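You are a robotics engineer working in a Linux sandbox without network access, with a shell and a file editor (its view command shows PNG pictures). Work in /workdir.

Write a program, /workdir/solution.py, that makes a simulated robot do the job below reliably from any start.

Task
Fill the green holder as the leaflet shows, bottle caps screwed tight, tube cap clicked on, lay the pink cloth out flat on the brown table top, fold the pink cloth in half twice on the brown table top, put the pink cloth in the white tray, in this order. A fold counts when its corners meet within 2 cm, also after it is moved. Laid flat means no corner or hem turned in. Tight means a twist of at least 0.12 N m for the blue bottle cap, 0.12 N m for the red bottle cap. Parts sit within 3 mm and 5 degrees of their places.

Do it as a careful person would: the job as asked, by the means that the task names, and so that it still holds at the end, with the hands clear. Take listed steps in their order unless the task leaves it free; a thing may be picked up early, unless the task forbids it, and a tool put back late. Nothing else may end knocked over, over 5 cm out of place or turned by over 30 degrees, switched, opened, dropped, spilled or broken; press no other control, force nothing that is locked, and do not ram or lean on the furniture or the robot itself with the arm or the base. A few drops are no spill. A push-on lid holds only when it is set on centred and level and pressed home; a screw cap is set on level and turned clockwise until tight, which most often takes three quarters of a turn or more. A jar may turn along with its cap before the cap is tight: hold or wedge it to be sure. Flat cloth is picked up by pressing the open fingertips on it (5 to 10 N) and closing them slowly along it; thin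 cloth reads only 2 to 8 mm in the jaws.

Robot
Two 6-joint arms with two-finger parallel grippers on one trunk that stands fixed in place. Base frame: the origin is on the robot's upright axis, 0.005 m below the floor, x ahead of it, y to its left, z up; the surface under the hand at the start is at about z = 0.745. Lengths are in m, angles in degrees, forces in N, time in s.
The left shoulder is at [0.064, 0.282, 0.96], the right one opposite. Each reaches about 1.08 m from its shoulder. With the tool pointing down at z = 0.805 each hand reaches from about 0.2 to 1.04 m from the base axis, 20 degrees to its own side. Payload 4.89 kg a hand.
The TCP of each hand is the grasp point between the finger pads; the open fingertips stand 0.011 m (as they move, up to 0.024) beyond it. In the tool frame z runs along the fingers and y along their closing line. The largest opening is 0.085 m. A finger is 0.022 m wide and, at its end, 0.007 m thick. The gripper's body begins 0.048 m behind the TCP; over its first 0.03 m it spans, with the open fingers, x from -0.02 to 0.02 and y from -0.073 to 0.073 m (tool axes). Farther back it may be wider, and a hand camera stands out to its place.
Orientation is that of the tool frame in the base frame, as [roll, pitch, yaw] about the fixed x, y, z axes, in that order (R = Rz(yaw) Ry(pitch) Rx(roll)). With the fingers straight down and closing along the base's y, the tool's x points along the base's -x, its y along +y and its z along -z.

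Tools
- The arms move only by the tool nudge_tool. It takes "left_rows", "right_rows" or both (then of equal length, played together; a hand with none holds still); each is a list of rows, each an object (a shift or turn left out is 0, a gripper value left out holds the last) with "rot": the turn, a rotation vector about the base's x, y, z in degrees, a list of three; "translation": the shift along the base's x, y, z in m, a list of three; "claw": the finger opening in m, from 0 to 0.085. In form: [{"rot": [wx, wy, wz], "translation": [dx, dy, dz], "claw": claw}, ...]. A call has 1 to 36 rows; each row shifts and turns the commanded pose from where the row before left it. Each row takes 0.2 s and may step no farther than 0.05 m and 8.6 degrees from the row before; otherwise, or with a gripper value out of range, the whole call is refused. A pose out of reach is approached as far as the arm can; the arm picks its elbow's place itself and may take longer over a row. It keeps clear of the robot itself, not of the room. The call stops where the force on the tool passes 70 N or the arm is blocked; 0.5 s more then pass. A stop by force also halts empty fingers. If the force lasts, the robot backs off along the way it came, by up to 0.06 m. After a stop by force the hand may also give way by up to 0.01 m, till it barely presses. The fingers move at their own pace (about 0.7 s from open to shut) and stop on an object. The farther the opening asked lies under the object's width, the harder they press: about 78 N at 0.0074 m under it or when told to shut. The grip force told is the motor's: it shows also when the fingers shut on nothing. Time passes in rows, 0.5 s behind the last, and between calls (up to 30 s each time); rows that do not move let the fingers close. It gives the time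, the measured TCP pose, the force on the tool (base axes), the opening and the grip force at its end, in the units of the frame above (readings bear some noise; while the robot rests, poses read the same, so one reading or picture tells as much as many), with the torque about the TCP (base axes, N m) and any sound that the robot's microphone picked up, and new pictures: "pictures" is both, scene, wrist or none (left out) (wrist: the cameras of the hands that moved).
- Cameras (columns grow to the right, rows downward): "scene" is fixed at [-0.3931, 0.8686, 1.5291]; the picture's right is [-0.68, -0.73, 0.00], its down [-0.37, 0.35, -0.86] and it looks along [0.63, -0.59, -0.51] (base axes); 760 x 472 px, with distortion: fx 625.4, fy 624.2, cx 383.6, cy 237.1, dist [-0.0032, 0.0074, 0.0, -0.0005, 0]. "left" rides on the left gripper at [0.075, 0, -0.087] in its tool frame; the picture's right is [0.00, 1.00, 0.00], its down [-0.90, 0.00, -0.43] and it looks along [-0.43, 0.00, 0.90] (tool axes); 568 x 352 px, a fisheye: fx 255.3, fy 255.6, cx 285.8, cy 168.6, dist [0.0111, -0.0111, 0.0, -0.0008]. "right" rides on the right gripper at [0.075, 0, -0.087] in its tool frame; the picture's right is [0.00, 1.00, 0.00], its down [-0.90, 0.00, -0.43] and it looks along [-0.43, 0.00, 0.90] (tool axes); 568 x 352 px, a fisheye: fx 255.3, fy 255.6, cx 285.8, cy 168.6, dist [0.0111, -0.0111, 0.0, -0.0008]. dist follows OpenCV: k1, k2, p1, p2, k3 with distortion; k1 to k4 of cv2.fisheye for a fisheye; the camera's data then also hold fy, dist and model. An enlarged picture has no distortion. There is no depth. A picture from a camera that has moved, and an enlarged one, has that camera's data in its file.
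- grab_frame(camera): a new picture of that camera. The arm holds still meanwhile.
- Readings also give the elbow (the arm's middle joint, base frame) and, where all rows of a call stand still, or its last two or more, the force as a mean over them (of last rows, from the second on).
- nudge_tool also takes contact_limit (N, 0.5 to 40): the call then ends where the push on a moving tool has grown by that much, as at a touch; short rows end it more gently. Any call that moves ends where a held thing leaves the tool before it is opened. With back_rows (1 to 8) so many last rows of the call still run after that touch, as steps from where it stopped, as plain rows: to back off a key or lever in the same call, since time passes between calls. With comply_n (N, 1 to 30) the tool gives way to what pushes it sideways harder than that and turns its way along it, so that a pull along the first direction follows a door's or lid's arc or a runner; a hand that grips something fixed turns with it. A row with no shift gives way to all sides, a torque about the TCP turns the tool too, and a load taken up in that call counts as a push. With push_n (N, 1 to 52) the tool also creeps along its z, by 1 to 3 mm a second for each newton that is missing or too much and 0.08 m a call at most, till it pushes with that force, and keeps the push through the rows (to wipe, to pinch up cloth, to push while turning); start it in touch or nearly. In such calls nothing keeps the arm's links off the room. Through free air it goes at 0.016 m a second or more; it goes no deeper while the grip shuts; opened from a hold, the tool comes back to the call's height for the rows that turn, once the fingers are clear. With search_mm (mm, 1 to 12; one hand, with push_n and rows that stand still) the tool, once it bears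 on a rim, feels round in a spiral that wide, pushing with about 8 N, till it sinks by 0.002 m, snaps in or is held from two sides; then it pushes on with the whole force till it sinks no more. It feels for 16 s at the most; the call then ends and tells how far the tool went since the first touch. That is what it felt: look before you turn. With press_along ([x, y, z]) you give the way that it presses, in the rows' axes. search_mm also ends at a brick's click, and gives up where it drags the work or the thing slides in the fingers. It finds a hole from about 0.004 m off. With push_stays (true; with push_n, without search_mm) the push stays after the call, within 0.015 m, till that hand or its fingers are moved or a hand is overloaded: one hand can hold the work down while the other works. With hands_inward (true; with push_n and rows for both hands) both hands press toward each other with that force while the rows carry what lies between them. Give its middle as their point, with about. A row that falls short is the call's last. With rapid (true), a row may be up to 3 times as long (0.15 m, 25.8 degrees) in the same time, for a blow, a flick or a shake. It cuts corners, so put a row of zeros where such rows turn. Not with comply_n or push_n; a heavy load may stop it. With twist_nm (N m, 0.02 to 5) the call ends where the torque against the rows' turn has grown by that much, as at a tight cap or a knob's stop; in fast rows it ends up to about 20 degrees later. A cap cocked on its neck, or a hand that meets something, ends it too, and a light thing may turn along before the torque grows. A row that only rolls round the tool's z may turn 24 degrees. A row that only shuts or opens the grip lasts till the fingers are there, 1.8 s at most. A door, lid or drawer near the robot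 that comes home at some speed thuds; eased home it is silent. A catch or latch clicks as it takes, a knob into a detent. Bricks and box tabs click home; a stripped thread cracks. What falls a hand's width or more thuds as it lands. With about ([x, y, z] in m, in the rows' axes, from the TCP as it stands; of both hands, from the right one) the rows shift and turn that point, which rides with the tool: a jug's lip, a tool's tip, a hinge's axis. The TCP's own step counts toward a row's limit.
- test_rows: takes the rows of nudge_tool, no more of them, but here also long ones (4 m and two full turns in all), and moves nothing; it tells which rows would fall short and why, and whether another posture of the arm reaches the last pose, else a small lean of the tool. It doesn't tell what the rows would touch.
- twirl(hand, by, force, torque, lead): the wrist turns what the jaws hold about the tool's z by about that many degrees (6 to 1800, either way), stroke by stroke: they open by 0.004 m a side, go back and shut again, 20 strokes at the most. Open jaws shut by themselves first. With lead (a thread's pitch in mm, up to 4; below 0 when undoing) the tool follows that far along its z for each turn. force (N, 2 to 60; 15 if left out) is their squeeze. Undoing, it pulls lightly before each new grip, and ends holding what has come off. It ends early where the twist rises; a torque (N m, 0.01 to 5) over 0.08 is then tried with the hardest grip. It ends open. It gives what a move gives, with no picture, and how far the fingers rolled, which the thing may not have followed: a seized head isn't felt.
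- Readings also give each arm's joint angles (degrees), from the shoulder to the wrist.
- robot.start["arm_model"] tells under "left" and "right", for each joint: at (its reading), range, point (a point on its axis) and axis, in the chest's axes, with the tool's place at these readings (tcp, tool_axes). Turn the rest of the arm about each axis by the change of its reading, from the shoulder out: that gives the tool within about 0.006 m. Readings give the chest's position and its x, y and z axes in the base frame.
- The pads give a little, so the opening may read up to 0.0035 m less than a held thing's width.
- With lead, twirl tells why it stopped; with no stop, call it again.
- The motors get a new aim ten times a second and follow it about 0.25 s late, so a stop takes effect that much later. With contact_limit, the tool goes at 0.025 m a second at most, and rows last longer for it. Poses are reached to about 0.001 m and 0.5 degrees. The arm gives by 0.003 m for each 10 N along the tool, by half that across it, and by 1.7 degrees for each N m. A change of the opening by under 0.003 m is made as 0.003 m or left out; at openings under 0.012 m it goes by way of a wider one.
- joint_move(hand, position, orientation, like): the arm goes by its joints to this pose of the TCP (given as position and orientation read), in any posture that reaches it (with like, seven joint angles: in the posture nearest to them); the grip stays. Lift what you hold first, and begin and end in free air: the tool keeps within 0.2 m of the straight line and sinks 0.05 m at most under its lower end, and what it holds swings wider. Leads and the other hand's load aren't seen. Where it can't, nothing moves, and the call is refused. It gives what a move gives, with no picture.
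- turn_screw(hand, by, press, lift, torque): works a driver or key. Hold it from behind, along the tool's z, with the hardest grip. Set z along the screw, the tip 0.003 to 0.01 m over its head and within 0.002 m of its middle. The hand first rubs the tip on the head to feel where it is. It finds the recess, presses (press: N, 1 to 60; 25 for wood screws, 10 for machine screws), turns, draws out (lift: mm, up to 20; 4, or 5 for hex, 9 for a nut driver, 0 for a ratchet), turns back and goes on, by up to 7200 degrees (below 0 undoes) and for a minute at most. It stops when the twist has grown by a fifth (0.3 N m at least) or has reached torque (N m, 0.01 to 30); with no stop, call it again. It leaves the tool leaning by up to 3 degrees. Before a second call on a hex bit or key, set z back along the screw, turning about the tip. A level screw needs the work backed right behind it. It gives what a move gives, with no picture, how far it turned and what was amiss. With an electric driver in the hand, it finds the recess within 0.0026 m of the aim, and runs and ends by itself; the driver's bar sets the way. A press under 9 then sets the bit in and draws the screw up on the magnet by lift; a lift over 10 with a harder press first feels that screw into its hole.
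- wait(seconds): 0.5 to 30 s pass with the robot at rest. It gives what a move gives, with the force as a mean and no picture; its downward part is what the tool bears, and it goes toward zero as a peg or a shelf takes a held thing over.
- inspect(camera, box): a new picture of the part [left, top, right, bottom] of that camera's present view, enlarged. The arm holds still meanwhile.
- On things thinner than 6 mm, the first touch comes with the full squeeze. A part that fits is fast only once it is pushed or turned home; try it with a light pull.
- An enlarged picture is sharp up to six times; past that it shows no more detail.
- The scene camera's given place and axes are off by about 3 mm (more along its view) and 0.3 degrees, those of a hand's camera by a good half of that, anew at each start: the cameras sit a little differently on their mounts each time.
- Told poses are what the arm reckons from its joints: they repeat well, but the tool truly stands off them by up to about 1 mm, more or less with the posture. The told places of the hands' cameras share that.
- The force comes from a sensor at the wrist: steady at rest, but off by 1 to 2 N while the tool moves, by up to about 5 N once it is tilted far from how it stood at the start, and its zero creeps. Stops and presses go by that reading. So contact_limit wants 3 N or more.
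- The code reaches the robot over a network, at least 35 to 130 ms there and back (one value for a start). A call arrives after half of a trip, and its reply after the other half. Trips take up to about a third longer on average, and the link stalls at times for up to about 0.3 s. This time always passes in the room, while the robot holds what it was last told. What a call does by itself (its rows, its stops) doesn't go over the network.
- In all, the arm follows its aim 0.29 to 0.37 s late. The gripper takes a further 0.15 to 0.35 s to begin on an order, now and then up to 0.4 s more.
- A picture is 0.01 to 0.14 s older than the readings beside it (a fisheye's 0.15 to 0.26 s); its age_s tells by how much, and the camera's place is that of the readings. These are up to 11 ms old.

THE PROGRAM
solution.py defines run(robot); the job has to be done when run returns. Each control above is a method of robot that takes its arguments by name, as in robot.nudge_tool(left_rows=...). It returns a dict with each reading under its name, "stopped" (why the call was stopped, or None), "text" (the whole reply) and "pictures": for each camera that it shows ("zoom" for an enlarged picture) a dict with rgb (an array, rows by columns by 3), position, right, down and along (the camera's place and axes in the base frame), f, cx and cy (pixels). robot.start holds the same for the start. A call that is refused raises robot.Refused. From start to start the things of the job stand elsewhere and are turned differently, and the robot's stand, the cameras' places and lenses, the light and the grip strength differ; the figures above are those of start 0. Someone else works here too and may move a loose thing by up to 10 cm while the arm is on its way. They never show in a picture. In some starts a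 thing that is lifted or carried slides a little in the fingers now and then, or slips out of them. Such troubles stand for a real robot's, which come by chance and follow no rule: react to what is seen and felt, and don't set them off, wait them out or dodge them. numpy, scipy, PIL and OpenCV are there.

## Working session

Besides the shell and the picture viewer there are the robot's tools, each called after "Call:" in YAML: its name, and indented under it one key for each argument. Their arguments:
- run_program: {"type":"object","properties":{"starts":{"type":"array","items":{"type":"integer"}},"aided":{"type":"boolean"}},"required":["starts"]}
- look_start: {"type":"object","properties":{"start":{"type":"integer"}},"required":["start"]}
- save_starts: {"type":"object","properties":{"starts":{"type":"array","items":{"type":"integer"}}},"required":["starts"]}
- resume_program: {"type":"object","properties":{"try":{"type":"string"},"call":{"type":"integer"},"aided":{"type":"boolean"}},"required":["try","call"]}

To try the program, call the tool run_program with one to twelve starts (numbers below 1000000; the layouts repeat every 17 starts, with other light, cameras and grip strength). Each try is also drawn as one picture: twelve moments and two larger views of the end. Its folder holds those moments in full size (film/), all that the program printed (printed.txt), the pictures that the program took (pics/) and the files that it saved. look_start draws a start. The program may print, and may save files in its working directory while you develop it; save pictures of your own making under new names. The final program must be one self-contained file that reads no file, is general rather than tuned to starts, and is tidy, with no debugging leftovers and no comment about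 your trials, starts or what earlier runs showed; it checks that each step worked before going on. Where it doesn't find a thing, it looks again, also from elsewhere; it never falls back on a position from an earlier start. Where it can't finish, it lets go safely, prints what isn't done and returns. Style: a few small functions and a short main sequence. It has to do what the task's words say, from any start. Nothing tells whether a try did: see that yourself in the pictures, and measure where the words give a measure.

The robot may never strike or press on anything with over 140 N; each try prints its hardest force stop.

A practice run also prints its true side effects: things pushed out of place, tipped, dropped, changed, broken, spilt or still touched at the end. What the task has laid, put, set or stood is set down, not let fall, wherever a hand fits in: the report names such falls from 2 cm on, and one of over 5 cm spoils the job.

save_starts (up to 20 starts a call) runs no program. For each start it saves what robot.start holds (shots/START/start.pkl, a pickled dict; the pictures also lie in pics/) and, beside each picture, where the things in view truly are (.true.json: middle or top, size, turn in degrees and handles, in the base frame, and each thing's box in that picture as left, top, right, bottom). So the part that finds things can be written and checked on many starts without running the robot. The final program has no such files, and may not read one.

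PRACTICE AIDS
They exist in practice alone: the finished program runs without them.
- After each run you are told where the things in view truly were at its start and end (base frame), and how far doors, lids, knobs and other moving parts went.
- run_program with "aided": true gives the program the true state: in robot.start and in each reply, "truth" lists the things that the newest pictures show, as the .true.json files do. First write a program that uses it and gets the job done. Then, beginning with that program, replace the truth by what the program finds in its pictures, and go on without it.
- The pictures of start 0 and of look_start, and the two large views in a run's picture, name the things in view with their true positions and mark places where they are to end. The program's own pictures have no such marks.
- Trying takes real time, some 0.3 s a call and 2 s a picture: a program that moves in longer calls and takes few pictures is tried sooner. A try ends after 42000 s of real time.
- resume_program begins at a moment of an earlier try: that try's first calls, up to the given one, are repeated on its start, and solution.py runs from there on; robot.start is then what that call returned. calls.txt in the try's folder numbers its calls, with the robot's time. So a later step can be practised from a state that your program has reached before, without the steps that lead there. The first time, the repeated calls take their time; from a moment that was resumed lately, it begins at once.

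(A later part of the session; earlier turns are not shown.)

```bash
cd /workdir; for f in b.sh lg.sh ks.sh mk.sh exp/dbg.py exp/k0.py exp/c0.py exp/h1.py exp/rel.py exp/cap.py exp/zz.py exp/peek.py exp/m1.py exp/m2.py; do echo "### $f"; cat $f; done
```

```text
### b.sh
#!/bin/bash
cd /workdir; cat src/*.py exp/dbg.py "$@" exp/zz.py > solution.py; python3 -m py_compile solution.py; python3 chk.py; date
### lg.sh
#!/bin/bash
# lg.sh run [pattern] : log lines without plain calls
grep -vE '^\[[0-9]+\]     t=' runs/$1/log.txt | cut -c1-${2:-260}
### ks.sh
#!/bin/bash
# ks.sh RUNPREFIX : kit summary per start
for d in runs/$1*; do echo "== $d $(grep -c 'search_mm' $d/log.txt) searches; $(grep -o 't=[0-9.]*' $d/log.txt | tail -1)"
grep -E "PRINT|CRASH|Error" $d/log.txt | cut -c1-150
grep 'search_mm' $d/log.txt | sed -E 's/^(\[[0-9]+\]).*first touch: (\[[^]]*\]).*/   search \1 \2/' | cut -c1-90
grep INHAND $d/log.txt | python3 -c "
import sys,re
for l in sys.stdin:
    v=[float(x) for x in re.search(r'true-mine \[(.*?)\]',l).group(1).split()]; t=int(re.search(r'tilt (\d+)',l).group(1))
    if max(map(abs,v))>1.7 or t>1: print('  ',l.strip()[:90])"
echo "   tops" $(grep TOP $d/log.txt | awk '{print $NF}') " tilts" $(grep 'TRUE end' $d/log.txt | sed -E 's/.*\], [-0-9.]+, ([0-9]+), \[.*mine.*/\1/' | cut -c1-12)
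done
### mk.sh
#!/bin/bash
# mk.sh RUN driver... : resume build with that run's table frame
cd /workdir; R=$1; shift
python3 - $R <<'PY'
import re,sys,pickle,glob
L=open(f'runs/{sys.argv[1]}/log.txt').read(); m=re.search(r'TABLE (\[.*?\]) (\S+)',L)
d=pickle.load(open(sorted(glob.glob(f'runs/{sys.argv[1]}/view*.pkl'))[-1],'rb'))
M={h:(p.tolist(),R.tolist()) for h,(p,R) in d['mount'].items()}; B={h:b.tolist() for h,b in d['browns'].items()}
open('exp/now.py','w').write(f'''
def resumed_scene(robot):
    rig=resumed(robot); scene=given_scene({m[1]},{m[2]}); log('TABLE',{m[1]},{m[2]}); log('KIT DONE')
    rig.mount.update({{h:Pose(*m) for h,m in {M}.items()}}); rig.browns.update({{h:np.array(b) for h,b in {B}.items()}}); rig.arm['right'].table=scene.table
    return rig,scene
''')
PY
./b.sh exp/k0.py exp/c0.py exp/h1.py exp/rel.py exp/res.py exp/known.py exp/now.py "$@"
### exp/dbg.py

# ---------------------------------------------------------------- dev helpers
import pickle, time, sys
np.set_printoptions(precision=4,suppress=True,linewidth=200)
_log=open('log.txt','w'); _t0=time.time(); _n=[0]
def log(*a):
    print(f'[{_n[0]}]',*a,file=_log,flush=True)
_call=Rig.call
def _logged(self,control,**kw):
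    r=_call(self,control,**kw); _n[0]+=1
    extra=[l for l in r['text'].split('\n') if not l.startswith(('left_','right_','chest','time','left joints','right joints','truth')) and 'has an f, cx' not in l]
    if control not in('inspect','grab_frame'):
        hs=[h for h in HANDS if h+'_rows' in kw or kw.get('hand')==h] or HANDS
        o={k:v for k,v in kw.items() if not k.endswith('_rows')}
        log('   ',f"t={r['time']} w={time.time()-_t0:.0f}",control[:5],o or '',*[f"{h[0]}:{r[h+'_position']} {r[h+'_orientation']} F{r[h+'_wrist_force']} T{r[h+'_wrist_torque']} w{r[h+'_gripper_width']} g{r[h+'_grip_force']}" for h in hs],[e[:150] for e in extra] or '')
    return r
Rig.call=_logged
def truth(rig,name):
    for t in rig.reading.get('truth',[]):
        if t['name']==name: return t
def cloth_truth(rig,T=None,tag=''):
    t=truth(rig,'pink cloth')
    if t: log('CLOTH',tag,(np.round(T.inv()(t['own_corners']),3).tolist() if T else t['own_corners']),t['lies_open'],t['top_z'])
    return t
def true_table(rig):
    for cam in ('right','left','scene',None):
        t=truth(rig,'white tray')
        if t: break
        rig.call('grab_frame',camera=cam)
    R=turn(Z,t['yaw']+90)
    return Pose(np.r_[t['centre'][:2],t['foot_top_z'][0]]+R@[0.15,0.33,0],R)
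MOUNT0=Pose([0.075,0,-0.087],np.c_[[0,1,0],unit([-0.9026,0,-0.4305]),unit([-0.4305,0,0.9026])])
def looking(cam_pos,along,right):
    a=unit(along); r=np.array(right,float); r=unit(r-a*(r@a))
    return Pose(cam_pos,np.c_[r,np.cross(a,r),a])@MOUNT0.inv()
def zoom(rig,h,box=(150,40,420,250),name=None):
    z=rig.call('inspect',camera=h,box=list(box))['pictures']['zoom']
    if name: cv2.imwrite(name+'.png',z['rgb'][...,::-1])
    return z
_views=[]
_vinit=View.__init__
def _vsave(self,rig,hand,pic):
    browns=dict(rig.browns)
    _vinit(self,rig,hand,pic)
    d=dict(hand=hand,pic={k:(np.array(v) if k=='rgb' else v) for k,v in pic.items()},reading={k:v for k,v in rig.reading.items() if k not in('pictures','arm_model')},call=_n[0]+0,browns=browns,mount={h:(m.p,m.R) for h,m in rig.mount.items()})
    self.id=len(_views); _views.append(0)
    d['pic']['rgb']=cv2.imencode('.png',d['pic']['rgb'])[1]
    pickle.dump(d,open(f'view{self.id:03d}.pkl','wb'))
View.__init__=_vsave

_cm=Rig.can_move
def _cm2(self,stops):
    tr_=self.robot.test_rows; seen=[]
    class P:
        Refused=self.robot.Refused
        def test_rows(_,**k):
            r=tr_(**k); _n[0]+=1; seen.append(r['text']); return r
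    real,self.robot=self.robot,P()
    try: ok=_cm(self,stops)
    finally: self.robot=real
    if not ok: log('NOGO',seen[0][:200].replace('\n',' ') if seen else 'hand gap')
    return ok
Rig.can_move=_cm2
Rig.force=lambda self,hand: np.array(self.reading[hand + "_wrist_force"])
### exp/k0.py
NAMES={'cleaner bottle':'cleaner dropper bottle','anti-static bottle':'anti-static dropper bottle','block':'teal polishing block','blower':'orange dust blower','tube':'purple swab tube','brush':'yellow dusting brush','blue cap':'blue bottle cap','red cap':'red bottle cap','tube cap':'white tube cap'}
def ps(p): return f"{np.round(p.p*1000,1).tolist()} z{np.round(p.R[:,2],3).tolist()} yaw{heading(p.R[:,0]):.1f}" if p else None
_tfit=Thing.fit
def _tf(self,view,pose,freedom,*a,**kw):
    r=_tfit(self,view,pose,freedom,*a,**kw)
    if freedom!=ANY_PLACE: log('  FIT',self.name,'v',view.id,f'{r[1]:.2f}','d',np.round((r[0].p-pose.p)*1000,1),np.round(rotvec(r[0].R@pose.R.T),1))
    return r
Thing.fit=_tf
_fh=fit_holder
def fit_holder(view,pose,*a,**kw):
    r=_fh(view,pose,*a,**kw); log('  FIT holder v',view.id,f'{r[1]:.2f}','d',np.round((r[0].p-pose.p)*1000,1)); return r
_plan=plan
def plan(rig,scene,thing,ways,goals):
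    t=time.process_time(); r=_plan(rig,scene,thing,ways,goals)
    if r:
        g,goal=r; a,b=thing.pose@g.tool,goal@g.tool
        log('PLAN',thing.name,ps(thing.pose),f'w{g.width:.3f} o{g.opening:.3f}','take',ps(a),f'{room_for(rig,scene,thing,a,g.opening):.4f}','put',ps(b),f'{room_for(rig,scene,thing,b,g.width+.008):.4f}',f'{time.process_time()-t:.1f}s')
    return r
def tr(rig,thing,tag=''):
    t=truth(rig,NAMES[thing.name])
    log('TRUE',tag,thing.name,t and (t['centre'],t['yaw'],t['tilt'],t['foot_top_z']),'mine',thing.pose and (thing.pose(Z*thing.height/2),ps(thing.pose)))
_lu=line_up
def line_up(rig,scene,thing,goal):
    r=_lu(rig,scene,thing,goal); rig.call('grab_frame',camera='left'); t=truth(rig,NAMES[thing.name])
    if t: log('INHAND',thing.name,'true-mine',np.round((t['centre']-thing.pose(Z*thing.height/2))*1000,1),'tilt',t['tilt'],'yaw',t['yaw'],'w',rig.width('left'))
    return r

_tt=feel
def feel(*a):
    r=_tt(*a); log('TOP',round(r*1000,1)); return r
_lh=lower_home
def lower_home(rig,thing,goal,slack):
    try: _lh(rig,thing,goal,slack)
    finally: log('SEAT',thing.name,np.round((thing.pose.p-goal.p)*1000,1),'F',rig.force('left'))
_cal=calibrate
def calibrate(rig,h):
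    r=_cal(rig,h); log('CAL',h,r,rig.mount[h].p); return r
_pr=print
def print(*a,**k):
    if not k: log('PRINT',*a)
    _pr(*a,**k)
_up=Scene.update
def _upd(self,view):
    _up(self,view); log('  SCENE v',view.id,' '.join(f"{n[:6]}:{th.trust:.2f}{'' if th.upright else 'L'}" for n,th in self.things.items() if th.pose and not th.home))
Scene.update=_upd

### exp/c0.py

_S=[None]
def fake_scene(rig):
    T=true_table(rig); sc=Scene(T@TABLE_FROM_HOLDER.inv()); _S[0]=sc
    pickle.dump((T.p,T.R),open('T.pkl','wb')); log('TABLE',repr(T.p),heading(T.R[:,0])); return sc
def given_scene(p,yaw):
    _S[0]=Scene(Pose(p,turn(Z,yaw))@TABLE_FROM_HOLDER.inv()); return _S[0]
_ci=cloth_in
def cloth_in(v,z):
    o=_ci(v,z); T=_S[0].table
    im=np.ascontiguousarray(v.rgb[...,::-1]).astype(np.uint8)
    if o:
      for c in o.corners:
        u=v.pixels(c.p).round().astype(int); cv2.circle(im,tuple(map(int,u)),5,(0,0,255),1); cv2.putText(im,f'{c.flaw:.1f}',(int(u[0])+5,int(u[1])),0,0.6,(0,255,255),2)
      log('OUTLINE v',v.id,'area',round(o.open,3),'edges',[round(float(norm(a.p-b.p)),3) for a,b in o.whole_edges()],[(T.inv()(c.p)[:2].round(3).tolist(),round(c.angle),round(float(c.blunt)*1000,1),[len(r) for r in c.runs]) for c in o.corners[:5]])
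    cv2.imwrite(f'c{v.id:03d}.jpg',im)
    return o
_sc=see_cloth
def see_cloth(rig,scene,*a,**k):
    _S[0]=scene; o=_sc(rig,scene,*a,**k); cloth_truth(rig,scene.table); return o
def _wrapf(name):
    f=globals()[name]
    def g(*a,**k):
        log('>>',name); return f(*a,**k)
    globals()[name]=g
for _nm in ('lay_by_edge','shake_out','lay_out'): _wrapf(_nm)
_pinch=pinch
def pinch(rig,scene,ways,*a,**k):
    try: _pinch(rig,scene,ways,*a,**k)
    finally: log('PINCH',[(h,rig.width(h),rig.reading[h+'_grip_force'],round(float(norm(rig.force(h))),1),round(rig.arm[h].roll(p[0])),round(np.degrees(np.arccos(min(1,-p[0].R[2,2]))))) for h,p in (ways or {}).items()])
_draw=draw
SNAP=[False]
def draw(rig,ways,part=slice(None),**k):
    if SNAP[0]: k['pictures']='scene'
    try: return _draw(rig,ways,part,**k)
    finally:
        if 'contact_limit' in k: log('TAUT',round(float(norm(rig.pose('left')(Z*.0245)-rig.pose('right')(Z*.0245))),3),round(float(norm(rig.force('left'))),1))
        if max(norm(rig.force(h)) for h in ways)>8: log('FORCE',[rig.force(h) for h in ways])
### exp/h1.py
def _after(name,fn):
    f=globals()[name]
    def g(*a,**k):
        log('>>',name)
        try: return f(*a,**k)
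        finally: fn(*a)
    globals()[name]=g
_fs=find_scene
def find_scene(rig):
    s=_fs(rig); log('TABLE',s.table.p.round(5).tolist(),round(heading(s.table.R[:,0]),2),'mount',rig.mount['left'].p.round(5).tolist()); _S[0]=s; return s
def _kitend(rig,scene):
    rig.call('grab_frame',camera='scene')
    for th in scene.things.values(): tr(rig,th,'end')
    log('KIT DONE',rig.reading['time'])
_after('fill_holder',_kitend)
_after('spread_cloth',lambda rig,s: log('FLAT',rig.reading['time']))
_after('stretch',lambda *a:0)
def stage(scene,o,least): return 'fold1' if least>.4 else 'fold2' if scene.table.inv()(o.centre)[1]>-.15 else 'tray'
_neat=neat
def neat(scene,o,longest,least):
    log('STEP',{'fold1':'first_fold','fold2':'second_fold','tray':'tray'}[stage(scene,o,least)],0,o.box(scene.table)[1],round(o.open,3)); return _neat(scene,o,longest,least)
_sq=squeeze
def squeeze(rig,hands):
    _sq(rig,hands)
    if sys._getframe(1).f_code.co_name=='take_at_edge': log('SCOOPW',f"{rig.width('left')},{rig.width('right')}")
_ss=slide_stack
def slide_stack(rig,scene,outline):
    global KDTree
    K=KDTree; seen=[]
    class Spy(K):
        def query(self,*a,**k):
            r=K.query(self,*a,**k); seen.append(np.mean(r[0])); return r
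    KDTree=Spy
    try: r=_ss(rig,scene,outline)
    finally: KDTree=K
    log('SPINE',r,np.round([seen[-1]*1000],1)); return r
_after('slide_tray',lambda rig,s,to: log('TRAY',s.table.inv()(s.tray.p),s.table.inv()(to.p),truth(rig,'white tray') and s.table.inv()(truth(rig,'white tray')['centre'])))
for _nm in ('uncover','drag_free','seek','plan_aside'): _wrapf(_nm)
_sa=seek_askew
def seek_askew(rig,scene,thing,spot):
    r=_sa(rig,scene,thing,spot); log('ASKEW',thing.name,'v',len(_views)-2,spot,ps(r[0]),round(r[1],2)); tr(rig,thing); return r
### exp/rel.py
_z0=[]
def rel(rig,tag,fresh=False):
    if fresh: rig.call('grab_frame',camera='left')
    t=truth(rig,'pink cloth')
    if not t or 'own_corners' not in t: return
    c=_S[0].table.inv()(t['own_corners'])
    if tag=='fold2': _z0[:]=[np.argsort(c[:,2])]
    if tag=='fold1':
        o=np.argsort(c[:,0]); p=[c[o[:2]],c[o[2:]]]; p=[q[np.argsort(q[:,2])] for q in p]
        log('REL',tag,[((q[1]-q[0])*1000).round().astype(int).tolist() for q in p],'near',p[0].mean(0)[:2]); return
    d=((c-c.mean(0))*1000)[_z0[0]]; log('REL',tag,d.round().astype(int).tolist(),'max',round(1000*norm(c[:,None]-c).max()),c.mean(0)[:2]); return c
_neat2=neat
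_R=[None]
def neat(scene,o,longest,least):
    rel(_R[0],stage(scene,o,least)); return _neat2(scene,o,longest,least)
_ri=Rig.__init__
def _rinit(self,robot): _ri(self,robot); _R[0]=self
Rig.__init__=_rinit
_rr=Rig.rows
def _rows(self,rows,**k):
    r=_rr(self,rows,**k)
    if k.get('push_n')==9:
        log('LEAN',round(np.degrees(np.arccos(-self.pose('left').R[2,2]))))
        if _z0 and 'truth' in self.reading: rel(self,'slid',True)
    return r
Rig.rows=_rows
_ne=near_end
def near_end(scene,o):
    f=_ne(scene,o); l=scene.table.inv()@f; log('NEAREND',(l([[0,HALF/2,0],[0,-HALF/2,0]])[:,:2]*1000).round().tolist()); cloth_truth(_R[0],scene.table); return f
_sb=setback
def setback(*a):
    r=_sb(*a); log('SETBACK',round(r*1000,1)); return r
### exp/cap.py
CAP=[1900]
_cc=Rig.call
class TimeUp(Exception): pass
def _capped(self,control,**kw):
    if self.reading['time']>CAP[0]: raise TimeUp()
    return _cc(self,control,**kw)
Rig.call=_capped
### exp/zz.py
_run=run
def run(robot):
    try: _run(robot)
    except Exception:
        import traceback; log('CRASH',traceback.format_exc())
### exp/peek.py
_pk=[0]
def peek(rig,tag=''):
    ims=[]
    for h in HANDS:
        z=rig.call('inspect',camera=h,box=[190,130,380,300])['pictures']['zoom']['rgb'][...,::-1]
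        im=np.ascontiguousarray(cv2.resize(z,(380,340),interpolation=cv2.INTER_AREA)); cv2.putText(im,f'{h} {tag}',(3,16),0,.55,(0,255,255),1); ims.append(im)
    cv2.imwrite(f'p{_pk[0]:02d}.png',np.vstack(ims)); _pk[0]+=1
    t=truth(rig,'pink cloth')
    if t and 'own_corners' in t:
        c=_S[0].table.inv()(t['own_corners']); log('PEEK',_pk[0]-1,tag,(1000*(c-[FRONT,0,0])).round().astype(int).tolist(),[rig.width(h) for h in HANDS])
### exp/m1.py
import os
_start=int(os.getcwd().split('start')[-1]) if 'start' in os.getcwd() else -1
_te=take_at_edge
def take_at_edge(rig,scene,edge,onward,thickness):
    r=_te(rig,scene,edge,onward,thickness); log('LEAN',round(np.degrees(np.arccos(-rig.pose('left').R[2,2])))); return r
_sq2=_sq
def _sq(rig,hands):
    _sq2(rig,hands)
    if sys._getframe(2).f_code.co_name=='take_at_edge': peek(rig,str(_start))
### exp/m2.py
def fold_away(rig, scene):
    scene.cloth, home, slides = scene.cloth[:0], find_tray(rig, scene), _start not in DIRECT
    log('START',_start,slides)
    outline = spread_cloth(rig, scene)
    doubled = second_fold(rig, scene, first_fold(rig, scene, outline), -OVER if slides else OVER)
    try: outline = check_stack(rig, scene, "left", FOLDED)
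    except Trouble as t: print('Trying again:',t); outline=see_cloth(rig,scene,at=FOLDED)
    if slides: slide_stack(rig, scene, outline)
    put_away(rig, scene, home, max(0.003, doubled + 1.5 * LAYER))
DIRECT=(136,145,149,150,152,155,161)
```

```bash
cd /workdir && cat nz.py pk.py dev.py; for s in 149 150 161 156 162; do echo == $s; grep -E "SETBACK|SCOOPW|REL|OUTLINE v|SPINE" runs/103_start$s/log.txt | tail -18 | cut -c1-170; done
```

```text
from dev import *
import re
# nz.py RUN:view ... : near end of the folded cloth, with the table's edge and true corners
ims=[]
for a in sys.argv[1:]:
    r,k=a.split(':'); d='runs/'+r
    L=open(d+'/log.txt').read(); m=re.search(r'TABLE (\[.*?\]) (\S+)',L); T=Pose(eval(m[1]),turn(Z,float(m[2])))
    v=load(f'{d}/view{int(k):03d}.pkl',mount=True)
    xs,ys=np.meshgrid(np.arange(-0.16,-0.385,-0.0006),np.arange(0.12,-0.12,-0.0006),indexing='ij')
    px=v.pixels(T(np.dstack([xs,ys,0*xs+0.003]))).astype(np.float32)
    im=cv2.remap(bgr(v),px[...,0],px[...,1],cv2.INTER_CUBIC)
    cv2.putText(im,r[9:],(2,14),0,.5,(255,255,0),1); ims.append(im)
montage(ims,min(4,len(ims)),'m.png')
import cv2,glob,sys,numpy as np
# pk.py RUN [ids] : peek pictures side by side
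fs=sorted(glob.glob(f'runs/{sys.argv[1]}/p[0-9]*.png'))
if len(sys.argv)>2: fs=[fs[int(i)] for i in sys.argv[2].split(',')]
im=np.hstack([cv2.imread(f) for f in fs]); im=np.vstack([im[:230],im[340:570]]); im=(np.clip((im/255.)**.65*1.15,0,1)*255).astype(np.uint8); s=min(1,1700/im.shape[1]); cv2.imwrite('m.png',cv2.resize(im,None,fx=s,fy=s,interpolation=cv2.INTER_AREA))
import glob,pickle,sys
for _f in sorted(glob.glob('/workdir/src/*.py')): exec(compile(open(_f).read(),_f,'exec'))
np.set_printoptions(precision=4,suppress=True,linewidth=200)
_start=pickle.load(open('/workdir/shots/0/start.pkl','rb'))
class FakeRobot: start=_start
def load(f,rig=None,mount=False):
    d=pickle.load(open(f,'rb')); rig=rig or Rig(FakeRobot); rig.reading.update(d['reading'])
    if mount: rig.mount.update({h:Pose(*m) for h,m in d['mount'].items()})
    rig.browns=dict(d.get('browns',{}))
    d['pic']['rgb']=cv2.imdecode(d['pic']['rgb'],1)
    v=View(rig,d['hand'],d['pic']); v.truth={t['name']:t for t in d['reading'].get('truth',[])}; v.call=d['call']; v.rig=rig
    return v
def bgr(v): return np.ascontiguousarray(v.rgb[...,::-1]).astype(np.uint8)
PAL=np.array([[60,90,120],[255,255,255],[200,160,255],[0,255,255],[0,128,255],[0,0,255],[200,0,150],[255,0,0],[160,160,0],[0,200,0],[0,0,0]],np.uint8)
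def montage(ims,cols,out,w=None):
    if w: ims=[cv2.resize(i,(w,w*i.shape[0]//i.shape[1]),interpolation=cv2.INTER_AREA) for i in ims]
    ims=ims+[np.zeros_like(ims[0])]*(-len(ims)%cols)
    cv2.imwrite(out,np.vstack([np.hstack(ims[i:i+cols]) for i in range(0,len(ims),cols)]))
== 149
[439] OUTLINE v 55 area 0.891 edges [0.291, 0.296, 0.29, 0.29] [([-0.278, -0.187], 88, 1.2, [294, 289]), ([-0.319, 0.101], 100, 2.4, [291, 289]), ([-0.029, 0.119], 100, 2
[449] OUTLINE v 56 area 0.929 edges [0.3, 0.297, 0.296, 0.299] [([-0.015, 0.134], 87, 2.4, [298, 237]), ([-0.29, -0.198], 79, 2.3, [293, 295]), ([-0.313, 0.098], 100, 2.3
[459] OUTLINE v 57 area 0.965 edges [0.298, 0.303, 0.3, 0.299] [([-0.29, -0.192], 82, 2.1, [296, 298]), ([-0.024, 0.134], 88, 2.8, [298, 302]), ([0.007, -0.167], 75, 2.7,
[472] OUTLINE v 58 area 0.488 edges [0.3, 0.297] [([-0.066, -0.051], 81, 1.0, [145, 302]), ([-0.067, 0.097], 89, 1.9, [297, 145]), ([-0.365, -0.052], 98, 0.3, [301, 147])
[472] REL fold1 [[-1, 6, 22], [-3, 6, 5]] near [-0.3627  0.0957]
[481] SCOOPW 0.0024,0.002
[487] OUTLINE v 59 area 0.202 edges [] [([-0.364, 0.092], 91, 0.4, [140, 151]), ([-0.213, 0.097], 91, 0.1, [153, 107]), ([-0.363, -0.049], 90, 2.2, [21, 140]), ([-0.285, 
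[493] OUTLINE v 60 area 0.252 edges [] [([-0.214, -0.056], 89, 2.7, [150, 147]), ([-0.362, -0.058], 95, 0.7, [146, 148]), ([-0.217, 0.098], 92, 2.6, [148, 150]), ([-0.37,
[493] REL fold2 [[1, 0, -4], [2, 3, -3], [-2, -4, -3], [-2, 0, 9]] max 13 [-0.3627  0.0924]
[494] SETBACK 6.5
[494] SETBACK 27.0
[496] OUTLINE v 62 area 0.252 edges [] [([-0.362, -0.058], 95, 0.6, [146, 148]), ([-0.217, 0.097], 94, 1.9, [150, 149]), ([-0.214, -0.056], 93, 2.5, [150, 146]), ([-0.37,
[507] OUTLINE v 65 area 0.252 edges [] [([-0.214, -0.056], 89, 3.1, [150, 147]), ([-0.362, -0.058], 94, 0.6, [145, 150]), ([-0.217, 0.098], 92, 2.5, [148, 149]), ([-0.369
[516] SCOOPW 0.0036,0.0036
[534] OUTLINE v 67 area 0.246 edges [] [([-0.079, -0.239], 87, 2.9, [148, 150]), ([-0.223, -0.397], 89, 3.7, [146, 144]), ([-0.075, -0.393], 91, 2.6, [149, 143]), ([-0.22
[534] REL tray [[1, 1, -5], [1, 3, -3], [-2, -4, -2], [0, 0, 9]] max 13 [-0.226  -0.2484]
[535] SETBACK 1.5
[535] SETBACK 6.0
== 150
[357] OUTLINE v 50 area 0.951 edges [0.294, 0.295, 0.294, 0.292] [([-0.312, -0.166], 86, 1.2, [293, 292]), ([-0.307, 0.128], 89, 1.6, [294, 283]), ([-0.018, -0.188], 83, 
[367] OUTLINE v 51 area 0.959 edges [0.302, 0.3, 0.301, 0.297] [([-0.326, -0.178], 82, 1.9, [294, 300]), ([-0.009, 0.114], 88, 2.0, [301, 296]), ([-0.309, 0.123], 89, 2.0
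[377] OUTLINE v 52 area 0.983 edges [0.3, 0.3, 0.301, 0.305] [([-0.319, -0.178], 84, 1.6, [299, 300]), ([-0.02, -0.193], 84, 1.8, [302, 299]), ([-0.008, 0.111], 84, 2.6, 
[390] OUTLINE v 53 area 0.494 edges [0.302, 0.298] [([-0.066, 0.099], 88, 1.3, [301, 147]), ([-0.368, 0.097], 90, 1.3, [147, 301]), ([-0.063, -0.051], 79, 2.7, [148, 297]
[390] REL fold1 [[1, 2, 11], [0, -1, 8]] near [-0.366   0.0963]
[398] SCOOPW 0.0025,0.002
[404] OUTLINE v 54 area 0.196 edges [] [([-0.218, 0.095], 92, 0.5, [146, 89]), ([-0.364, 0.093], 91, 2.4, [139, 151]), ([-0.363, -0.053], 86, 2.7, [21, 140]), ([-0.284, -
[410] OUTLINE v 55 area 0.247 edges [] [([-0.219, 0.1], 86, 3.3, [147, 150]), ([-0.369, 0.09], 91, 1.6, [146, 146]), ([-0.214, -0.056], 92, 2.9, [150, 144]), ([-0.362, -0
[410] REL fold2 [[2, 2, -7], [1, 2, -2], [-2, -3, -2], [-1, -1, 10]] max 16 [-0.3645  0.0911]
[411] SETBACK 2.5
[411] SETBACK 27.5
[413] OUTLINE v 57 area 0.248 edges [] [([-0.369, 0.09], 90, 2.2, [145, 147]), ([-0.22, 0.099], 89, 2.7, [146, 151]), ([-0.214, -0.057], 91, 3.3, [151, 145]), ([-0.362, -
[424] OUTLINE v 60 area 0.248 edges [] [([-0.219, 0.099], 89, 2.8, [148, 149]), ([-0.369, 0.091], 91, 2.2, [144, 146]), ([-0.214, -0.057], 89, 3.8, [151, 145]), ([-0.362,
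[432] SCOOPW 0.0035,0.0032
[450] OUTLINE v 62 area 0.249 edges [] [([-0.078, -0.24], 85, 3.6, [146, 152]), ([-0.229, -0.245], 89, 2.2, [147, 144]), ([-0.079, -0.395], 91, 2.4, [150, 142]), ([-0.226
[450] REL tray [[0, 2, -5], [-1, 2, -1], [-1, -3, -1], [1, 0, 7]] max 12 [-0.2257 -0.2488]
[451] SETBACK 4.5
[451] SETBACK 8.0
== 161
[229] OUTLINE v 35 area 0.914 edges [0.301, 0.288, 0.29, 0.291] [([-0.3, -0.186], 86, 1.7, [285, 298]), ([-0.328, 0.114], 79, 3.3, [300, 287]), ([-0.015, -0.147], 77, 2.8
[239] OUTLINE v 36 area 0.979 edges [0.303, 0.303, 0.3, 0.302] [([-0.335, 0.119], 84, 2.3, [301, 301]), ([-0.302, -0.182], 87, 1.6, [297, 301]), ([-0.003, -0.158], 77, 3.
[249] OUTLINE v 37 area 0.98 edges [0.303, 0.304, 0.301, 0.303] [([-0.334, 0.118], 85, 2.2, [302, 300]), ([-0.304, -0.184], 87, 1.6, [298, 301]), ([-0.031, 0.146], 93, 3.
[262] OUTLINE v 38 area 0.49 edges [0.298, 0.298] [([-0.065, 0.099], 87, 2.8, [296, 146]), ([-0.064, -0.051], 80, 3.2, [146, 297]), ([-0.362, -0.048], 104, 0.8, [296, 147
[262] REL fold1 [[3, 3, 2], [-4, 0, 3]] near [-0.3633  0.0969]
[270] SCOOPW 0.0025,0.002
[276] OUTLINE v 39 area 0.198 edges [] [([-0.362, 0.098], 84, 3.6, [146, 145]), ([-0.214, 0.098], 93, 0.3, [145, 92]), ([-0.359, -0.047], 77, 4.4, [21, 139]), ([-0.284, -
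[282] OUTLINE v 40 area 0.254 edges [] [([-0.366, 0.096], 93, 0.5, [148, 149]), ([-0.213, 0.102], 92, 2.5, [151, 148]), ([-0.36, -0.052], 94, 1.6, [143, 148]), ([-0.211, 
[282] REL fold2 [[0, 2, -4], [0, 0, -2], [-1, -2, 2], [1, 0, 3]] max 8 [-0.3609  0.0947]
[283] SETBACK 2.5
[283] SETBACK 29.5
[285] OUTLINE v 42 area 0.253 edges [] [([-0.366, 0.096], 93, 0.7, [148, 150]), ([-0.213, 0.102], 89, 3.1, [150, 152]), ([-0.361, -0.053], 93, 1.6, [147, 148]), ([-0.213,
[296] OUTLINE v 45 area 0.254 edges [] [([-0.366, 0.096], 94, 0.8, [147, 150]), ([-0.213, 0.102], 90, 3.2, [152, 150]), ([-0.36, -0.053], 93, 1.7, [145, 148]), ([-0.213, 
[304] SCOOPW 0.0036,0.0036
[322] OUTLINE v 47 area 0.252 edges [] [([-0.224, -0.249], 92, 1.4, [148, 148]), ([-0.072, -0.245], 88, 3.1, [150, 150]), ([-0.222, -0.4], 90, 2.5, [144, 149]), ([-0.074,
[322] REL tray [[2, 2, -3], [-1, 0, -1], [-2, -2, 2], [1, 0, 3]] max 8 [-0.221  -0.2514]
[323] SETBACK 1.5
[323] SETBACK 14.0
== 156
[348] OUTLINE v 45 area 0.924 edges [0.303, 0.294] [([-0.039, 0.139], 85, 3.0, [262, 291]), ([-0.029, -0.155], 85, 3.1, [292, 299]), ([-0.332, -0.146], 87, 2.3, [299, 232
[359] OUTLINE v 46 area 0.309 edges [] [([-0.143, -0.329], 94, 1.2, [253, 57]), ([-0.264, -0.18], 83, 3.7, [21, 103]), ([-0.199, -0.311], 118, 0.9, [56, 99]), ([-0.14, -0
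[371] OUTLINE v 47 area 0.395 edges [0.274] [([-0.21, -0.039], 86, 3.6, [273, 187]), ([-0.046, -0.258], 66, 0.6, [320, 276]), ([-0.064, 0.151], 75, 0.8, [37, 48]), ([-0.0
[385] OUTLINE v 48 area 0.876 edges [0.282, 0.285, 0.278, 0.287, 0.291, 0.271] [([-0.336, -0.158], 82, 2.3, [259, 284]), ([-0.334, 0.124], 77, 0.8, [283, 283]), ([-0.049,
[395] OUTLINE v 49 area 0.959 edges [0.298, 0.296, 0.301, 0.299] [([-0.344, 0.135], 84, 1.7, [297, 297]), ([-0.333, -0.163], 84, 2.1, [296, 298]), ([-0.037, -0.159], 86, 
[408] OUTLINE v 50 area 0.488 edges [0.303, 0.297] [([-0.065, -0.05], 83, 1.8, [145, 297]), ([-0.064, 0.098], 83, 2.2, [300, 146]), ([-0.367, 0.096], 91, 2.3, [142, 300])
[408] REL fold1 [[-4, -2, 9], [-10, 0, 13]] near [-0.3603  0.096 ]
[418] SCOOPW 0.0024,0.0024
[424] OUTLINE v 51 area 0.174 edges [] [([-0.21, 0.093], 89, 0.3, [117, 71]), ([-0.328, -0.054], 81, 4.4, [21, 139]), ([-0.327, 0.092], 117, 0.6, [21, 118]), ([-0.268, -0
[430] OUTLINE v 52 area 0.252 edges [] [([-0.186, 0.097], 89, 2.9, [137, 152]), ([-0.33, -0.057], 93, 1.7, [147, 144]), ([-0.18, -0.059], 96, 3.2, [152, 147]), ([-0.33, 0
[430] REL fold2 [[0, 2, -6], [-5, -4, -6], [5, 2, 2], [1, 0, 10]] max 17 [-0.3282  0.0899]
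[431] SETBACK 2.0
[431] SETBACK 4.5
[438] REL slid [[0, 1, -3], [-6, -5, -2], [5, 3, -2], [1, 0, 6]] max 14 [-0.3517  0.0898]
[443] OUTLINE v 54 area 0.25 edges [] [([-0.209, 0.088], 90, 2.7, [142, 151]), ([-0.361, -0.054], 99, 1.0, [146, 139]), ([-0.213, -0.067], 95, 3.2, [150, 147]), ([-0.356,
[443] SPINE False [3.4]
[454] OUTLINE v 57 area 0.251 edges [] [([-0.21, 0.089], 91, 2.3, [142, 151]), ([-0.361, -0.054], 99, 0.6, [145, 137]), ([-0.214, -0.067], 96, 3.1, [151, 148]), ([-0.357,
[464] SCOOPW 0.0031,0.0041
== 162
[324] OUTLINE v 47 area 0.73 edges [0.284] [([-0.316, -0.21], 82, 2.9, [284, 99]), ([-0.133, 0.127], 100, 1.7, [150, 233]), ([-0.057, -0.094], 74, 4.1, [234, 284]), ([-0.
[338] OUTLINE v 48 area 0.902 edges [0.29, 0.286] [([-0.018, 0.124], 85, 0.9, [45, 38]), ([-0.022, -0.162], 79, 2.4, [120, 288]), ([-0.311, -0.133], 78, 2.7, [289, 285]),
[352] OUTLINE v 49 area 0.925 edges [0.292, 0.283] [([-0.021, 0.123], 81, 3.3, [264, 283]), ([-0.018, -0.16], 95, 0.4, [282, 71]), ([-0.312, 0.103], 78, 0.8, [268, 39]), 
[362] OUTLINE v 50 area 0.934 edges [0.299, 0.29, 0.29, 0.283] [([-0.314, 0.101], 79, 0.8, [293, 298]), ([-0.015, -0.16], 93, 0.6, [290, 286]), ([-0.016, 0.13], 80, 2.6, 
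[372] OUTLINE v 51 area 0.975 edges [0.303, 0.3, 0.298, 0.296] [([-0.02, 0.129], 84, 2.0, [302, 299]), ([-0.323, 0.108], 80, 1.1, [299, 302]), ([-0.003, -0.171], 80, 3.1,
[385] OUTLINE v 52 area 0.498 edges [0.299, 0.302] [([-0.368, 0.097], 88, 1.3, [143, 300]), ([-0.061, -0.049], 79, 2.6, [144, 300]), ([-0.363, -0.046], 104, 1.2, [298, 14
[385] REL fold1 [[-8, 2, 8], [-8, 5, 8]] near [-0.3617  0.0953]
[396] SCOOPW 0.0025,0.0025
[402] OUTLINE v 53 area 0.171 edges [] [([-0.213, 0.092], 86, 0.5, [117, 82]), ([-0.332, 0.085], 82, 1.9, [25, 118]), ([-0.328, -0.054], 107, 0.8, [27, 130]), ([-0.243, -
[408] OUTLINE v 54 area 0.258 edges [] [([-0.329, -0.065], 91, 1.9, [142, 148]), ([-0.187, 0.094], 91, 2.5, [139, 154]), ([-0.184, -0.062], 105, 2.1, [153, 144]), ([-0.34
[408] REL fold2 [[4, 7, -4], [-5, -3, -1], [5, -3, -1], [-5, -1, 5]] max 15 [-0.3314  0.0829]
[409] SETBACK 4.5
[409] SETBACK 6.5
[416] REL slid [[4, 6, -3], [-6, -2, -2], [5, -4, -1], [-4, -1, 6]] max 15 [-0.3567  0.0852]
[421] OUTLINE v 56 area 0.255 edges [] [([-0.216, 0.088], 92, 2.1, [133, 154]), ([-0.363, -0.062], 94, 1.7, [142, 143]), ([-0.219, -0.069], 104, 2.1, [153, 143]), ([-0.36
[421] SPINE True [0.8]
[432] OUTLINE v 59 area 0.255 edges [] [([-0.217, 0.088], 92, 2.0, [132, 155]), ([-0.364, -0.062], 94, 2.0, [142, 143]), ([-0.219, -0.069], 107, 1.8, [154, 143]), ([-0.36
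[443] SCOOPW 0.0032,0.004
```

```bash
cd /workdir && python3 nz.py 103_start149:61 103_start150:56 103_start161:41 103_start156:54 && cp m.png m1.png && python3 pk.py 103_start156 && cp m.png m2.png && python3 pk.py 103_start162 && python3 -c "
import cv2,numpy as np
a,b=cv2.imread('m2.png'),cv2.imread('m.png'); cv2.imwrite('m2.png',np.hstack([a,b]))"
```

```text
(no output)
```

View /workdir/m1.png

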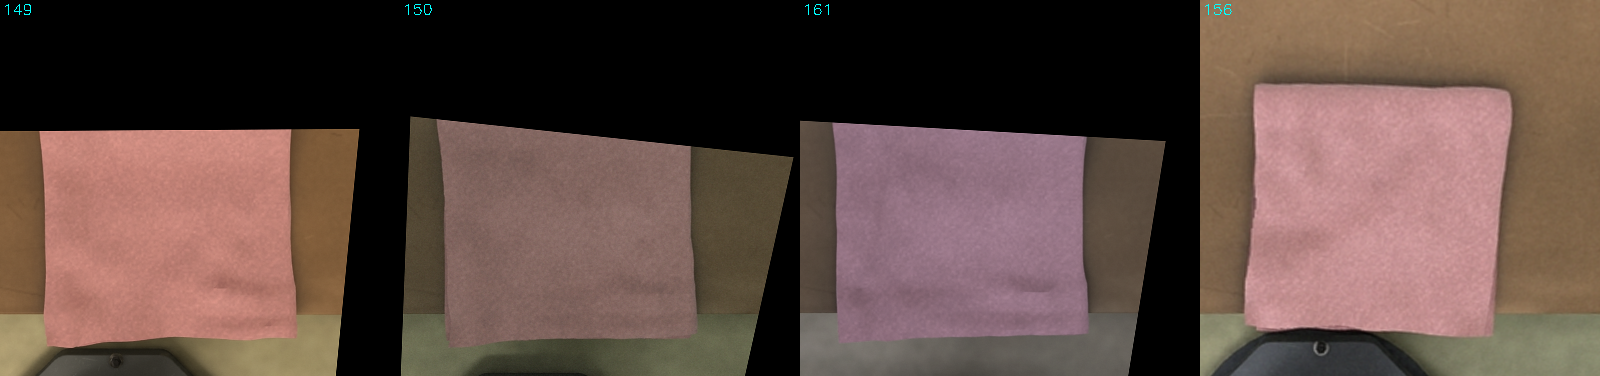

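View /workdir/m2.png

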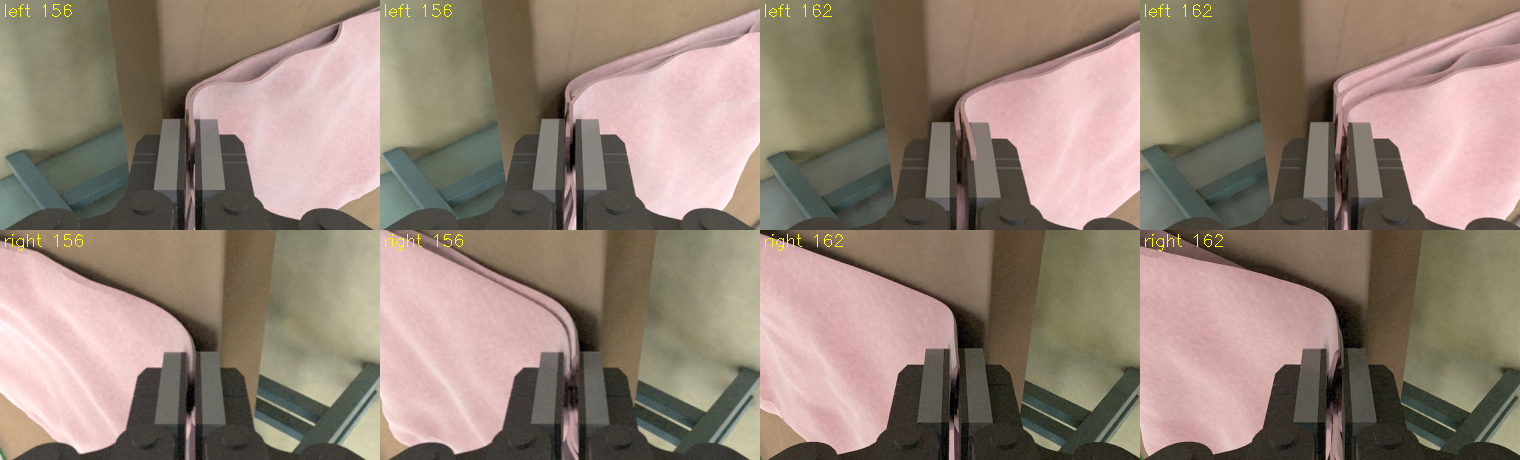

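```bash
cd /workdir && cat t_step.py sl.py; grep -l SPINE runs/*/log.txt | tr '\n' ' '; echo; grep -l SETBACK runs/*/log.txt | tr '\n' ' '
```

```text
from dev import *
import re
def setback(view, corner, inward, along):
    depth, run, slope = np.meshgrid(np.arange(0, 0.04, 0.0005), np.arange(0, 0.03, 0.001), np.linspace(-0.2, 0.2, 9), indexing="ij")
    pixels = view.pixels(corner + (depth + slope * run)[..., None] * inward + (run + 0.012)[..., None] * along)
    light = ndimage.map_coordinates(view.light, [pixels[..., 1], pixels[..., 0]], order=1)
    rise = np.median(light[4:] - light[:-4], axis=1).max(axis=1)
    return rise
if __name__=='__main__':
  ims=[]
  for d in sorted(glob.glob('runs/'+sys.argv[1])):
    L=open(d+'/log.txt').read(); m=re.search(r'TABLE (\[.*?\]) (\S+)',L)
    T=Pose(eval(m[1]),turn(Z,float(m[2]))) if m else Pose([0.77226, -0.08081, 0.73586],turn(Z,-2.86))
    sx=-1 if int(d[5:8])>=87 else 1
    for l in L.split('\n'):
        m=re.search(r'OUTLINE v (\d+)',l); k=int(m[1]) if m else locals().get('k')
        m=re.search(r'REL (fold2|tray) (.*) max (\d+)',l)
        if m:
            v=load(f'{d}/view{k:03d}.pkl',mount=True); o=cloth_in(v,T.p[2]+(0.008 if m[1]=='tray' else 0.004))
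            loc=T.inv()(o.points); a,b=(o.points[np.argmax(loc@(sx,s,0))] for s in (1,-1))
            u=unit(b-a); w=np.cross(Z,u)*-sx
            out=[]
            for c,i,al in ((a,w,u),(a,u,w),(b,w,-u),(b,-u,w)):
                r=setback(v,c,i,al); pk=[(j/2+1,int(r[j]*100)) for j in range(2,len(r)) if r[j]>0.035 and r[j]==r[max(0,j-4):j+5].max()]; out.append(pk)
            print(d[5:],m[1],m[2].replace(' ',''),m[3],'W',round(norm(a-b)*1000),str(out).replace(' ',''))
from dev import *
import re
# sl.py GLOB: outlines before (green) and after (red) each slide, in the hands' frame
ims=[]
for d in sorted(glob.glob('runs/'+sys.argv[1])):
    L=open(d+'/log.txt').read(); m=re.search(r'TABLE (\[.*?\]) (\S+)',L); T=Pose(eval(m[1]),turn(Z,float(m[2]))); sc=Scene(T@TABLE_FROM_HOLDER.inv()); ks=[]
    for l in L.split('\n'):
        m=re.search(r'OUTLINE v (\d+)',l)
        if m: ks.append(int(m[1]))
        m=re.search(r'REL slid .* max (\d+)',l)
        if m: mx=m[1]
        if 'SPINE' in l:
            vs=[load(f'{d}/view{k:03d}.pkl',mount=True) for k in ks[-2:]]; os_=[cloth_in(v,sc.z) for v in vs]
            brink=near_end(sc,os_[0])@Pose(X*float(sys.argv[2])); edge=edge_by(sc,brink)
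            xs,ys=np.meshgrid(np.arange(0.165,-0.035,-0.00065),np.arange(0.1,-0.1,-0.00065),indexing='ij')
            px=vs[1].pixels(edge(np.dstack([xs,ys,0*xs+0.002]))).astype(np.float32); im=cv2.remap(bgr(vs[1]),px[...,0],px[...,1],cv2.INTER_CUBIC)
            a,b=brink.inv()(os_[0].points),edge.inv()(os_[1].points)
            cv2.polylines(im,[np.int32(np.c_[(0.1-a[:,1]),(0.165-a[:,0])]/0.00065)],True,(0,255,0))
            dd=KDTree(a).query(b)[0]
            cv2.putText(im,f"{d.split('start')[1]} true{mx} H{dd.max()*1000:.1f} m{dd.mean()*1000:.1f}",(2,14),0,.5,(255,255,0),1); ims.append(im)
montage(ims,min(len(ims),5),'m.png')
runs/096_start136/log.txt runs/096_start145/log.txt runs/096_start149/log.txt runs/096_start150/log.txt runs/096_start152/log.txt runs/096_start153/log.txt runs/096_start154/log.txt runs/096_start156/log.txt runs/096_start157/log.txt runs/096_start159/log.txt runs/099_start159/log.txt runs/100_start159/log.txt runs/103_start153/log.txt runs/103_start156/log.txt runs/103_start162/log.txt runs/103_start163/log.txt 
runs/089_start10/log.txt runs/090_start136/log.txt runs/090_start137/log.txt runs/090_start139/log.txt runs/090_start140/log.txt runs/090_start142/log.txt runs/090_start144/log.txt runs/090_start148/log.txt runs/090_start149/log.txt runs/090_start151/log.txt runs/094_start10/log.txt runs/095_start10/log.txt runs/096_start136/log.txt runs/096_start145/log.txt runs/096_start149/log.txt runs/096_start150/log.txt runs/096_start152/log.txt runs/096_start153/log.txt runs/096_start154/log.txt runs/096_start155/log.txt runs/096_start156/log.txt runs/096_start157/log.txt runs/096_start159/log.txt runs/103_start136/log.txt runs/103_start145/log.txt runs/103_start149/log.txt runs/103_start150/log.txt runs/103_start152/log.txt runs/103_start153/log.txt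 runs/103_start155/log.txt runs/103_start156/log.txt runs/103_start161/log.txt runs/103_start162/log.txt runs/103_start163/log.txt 
```

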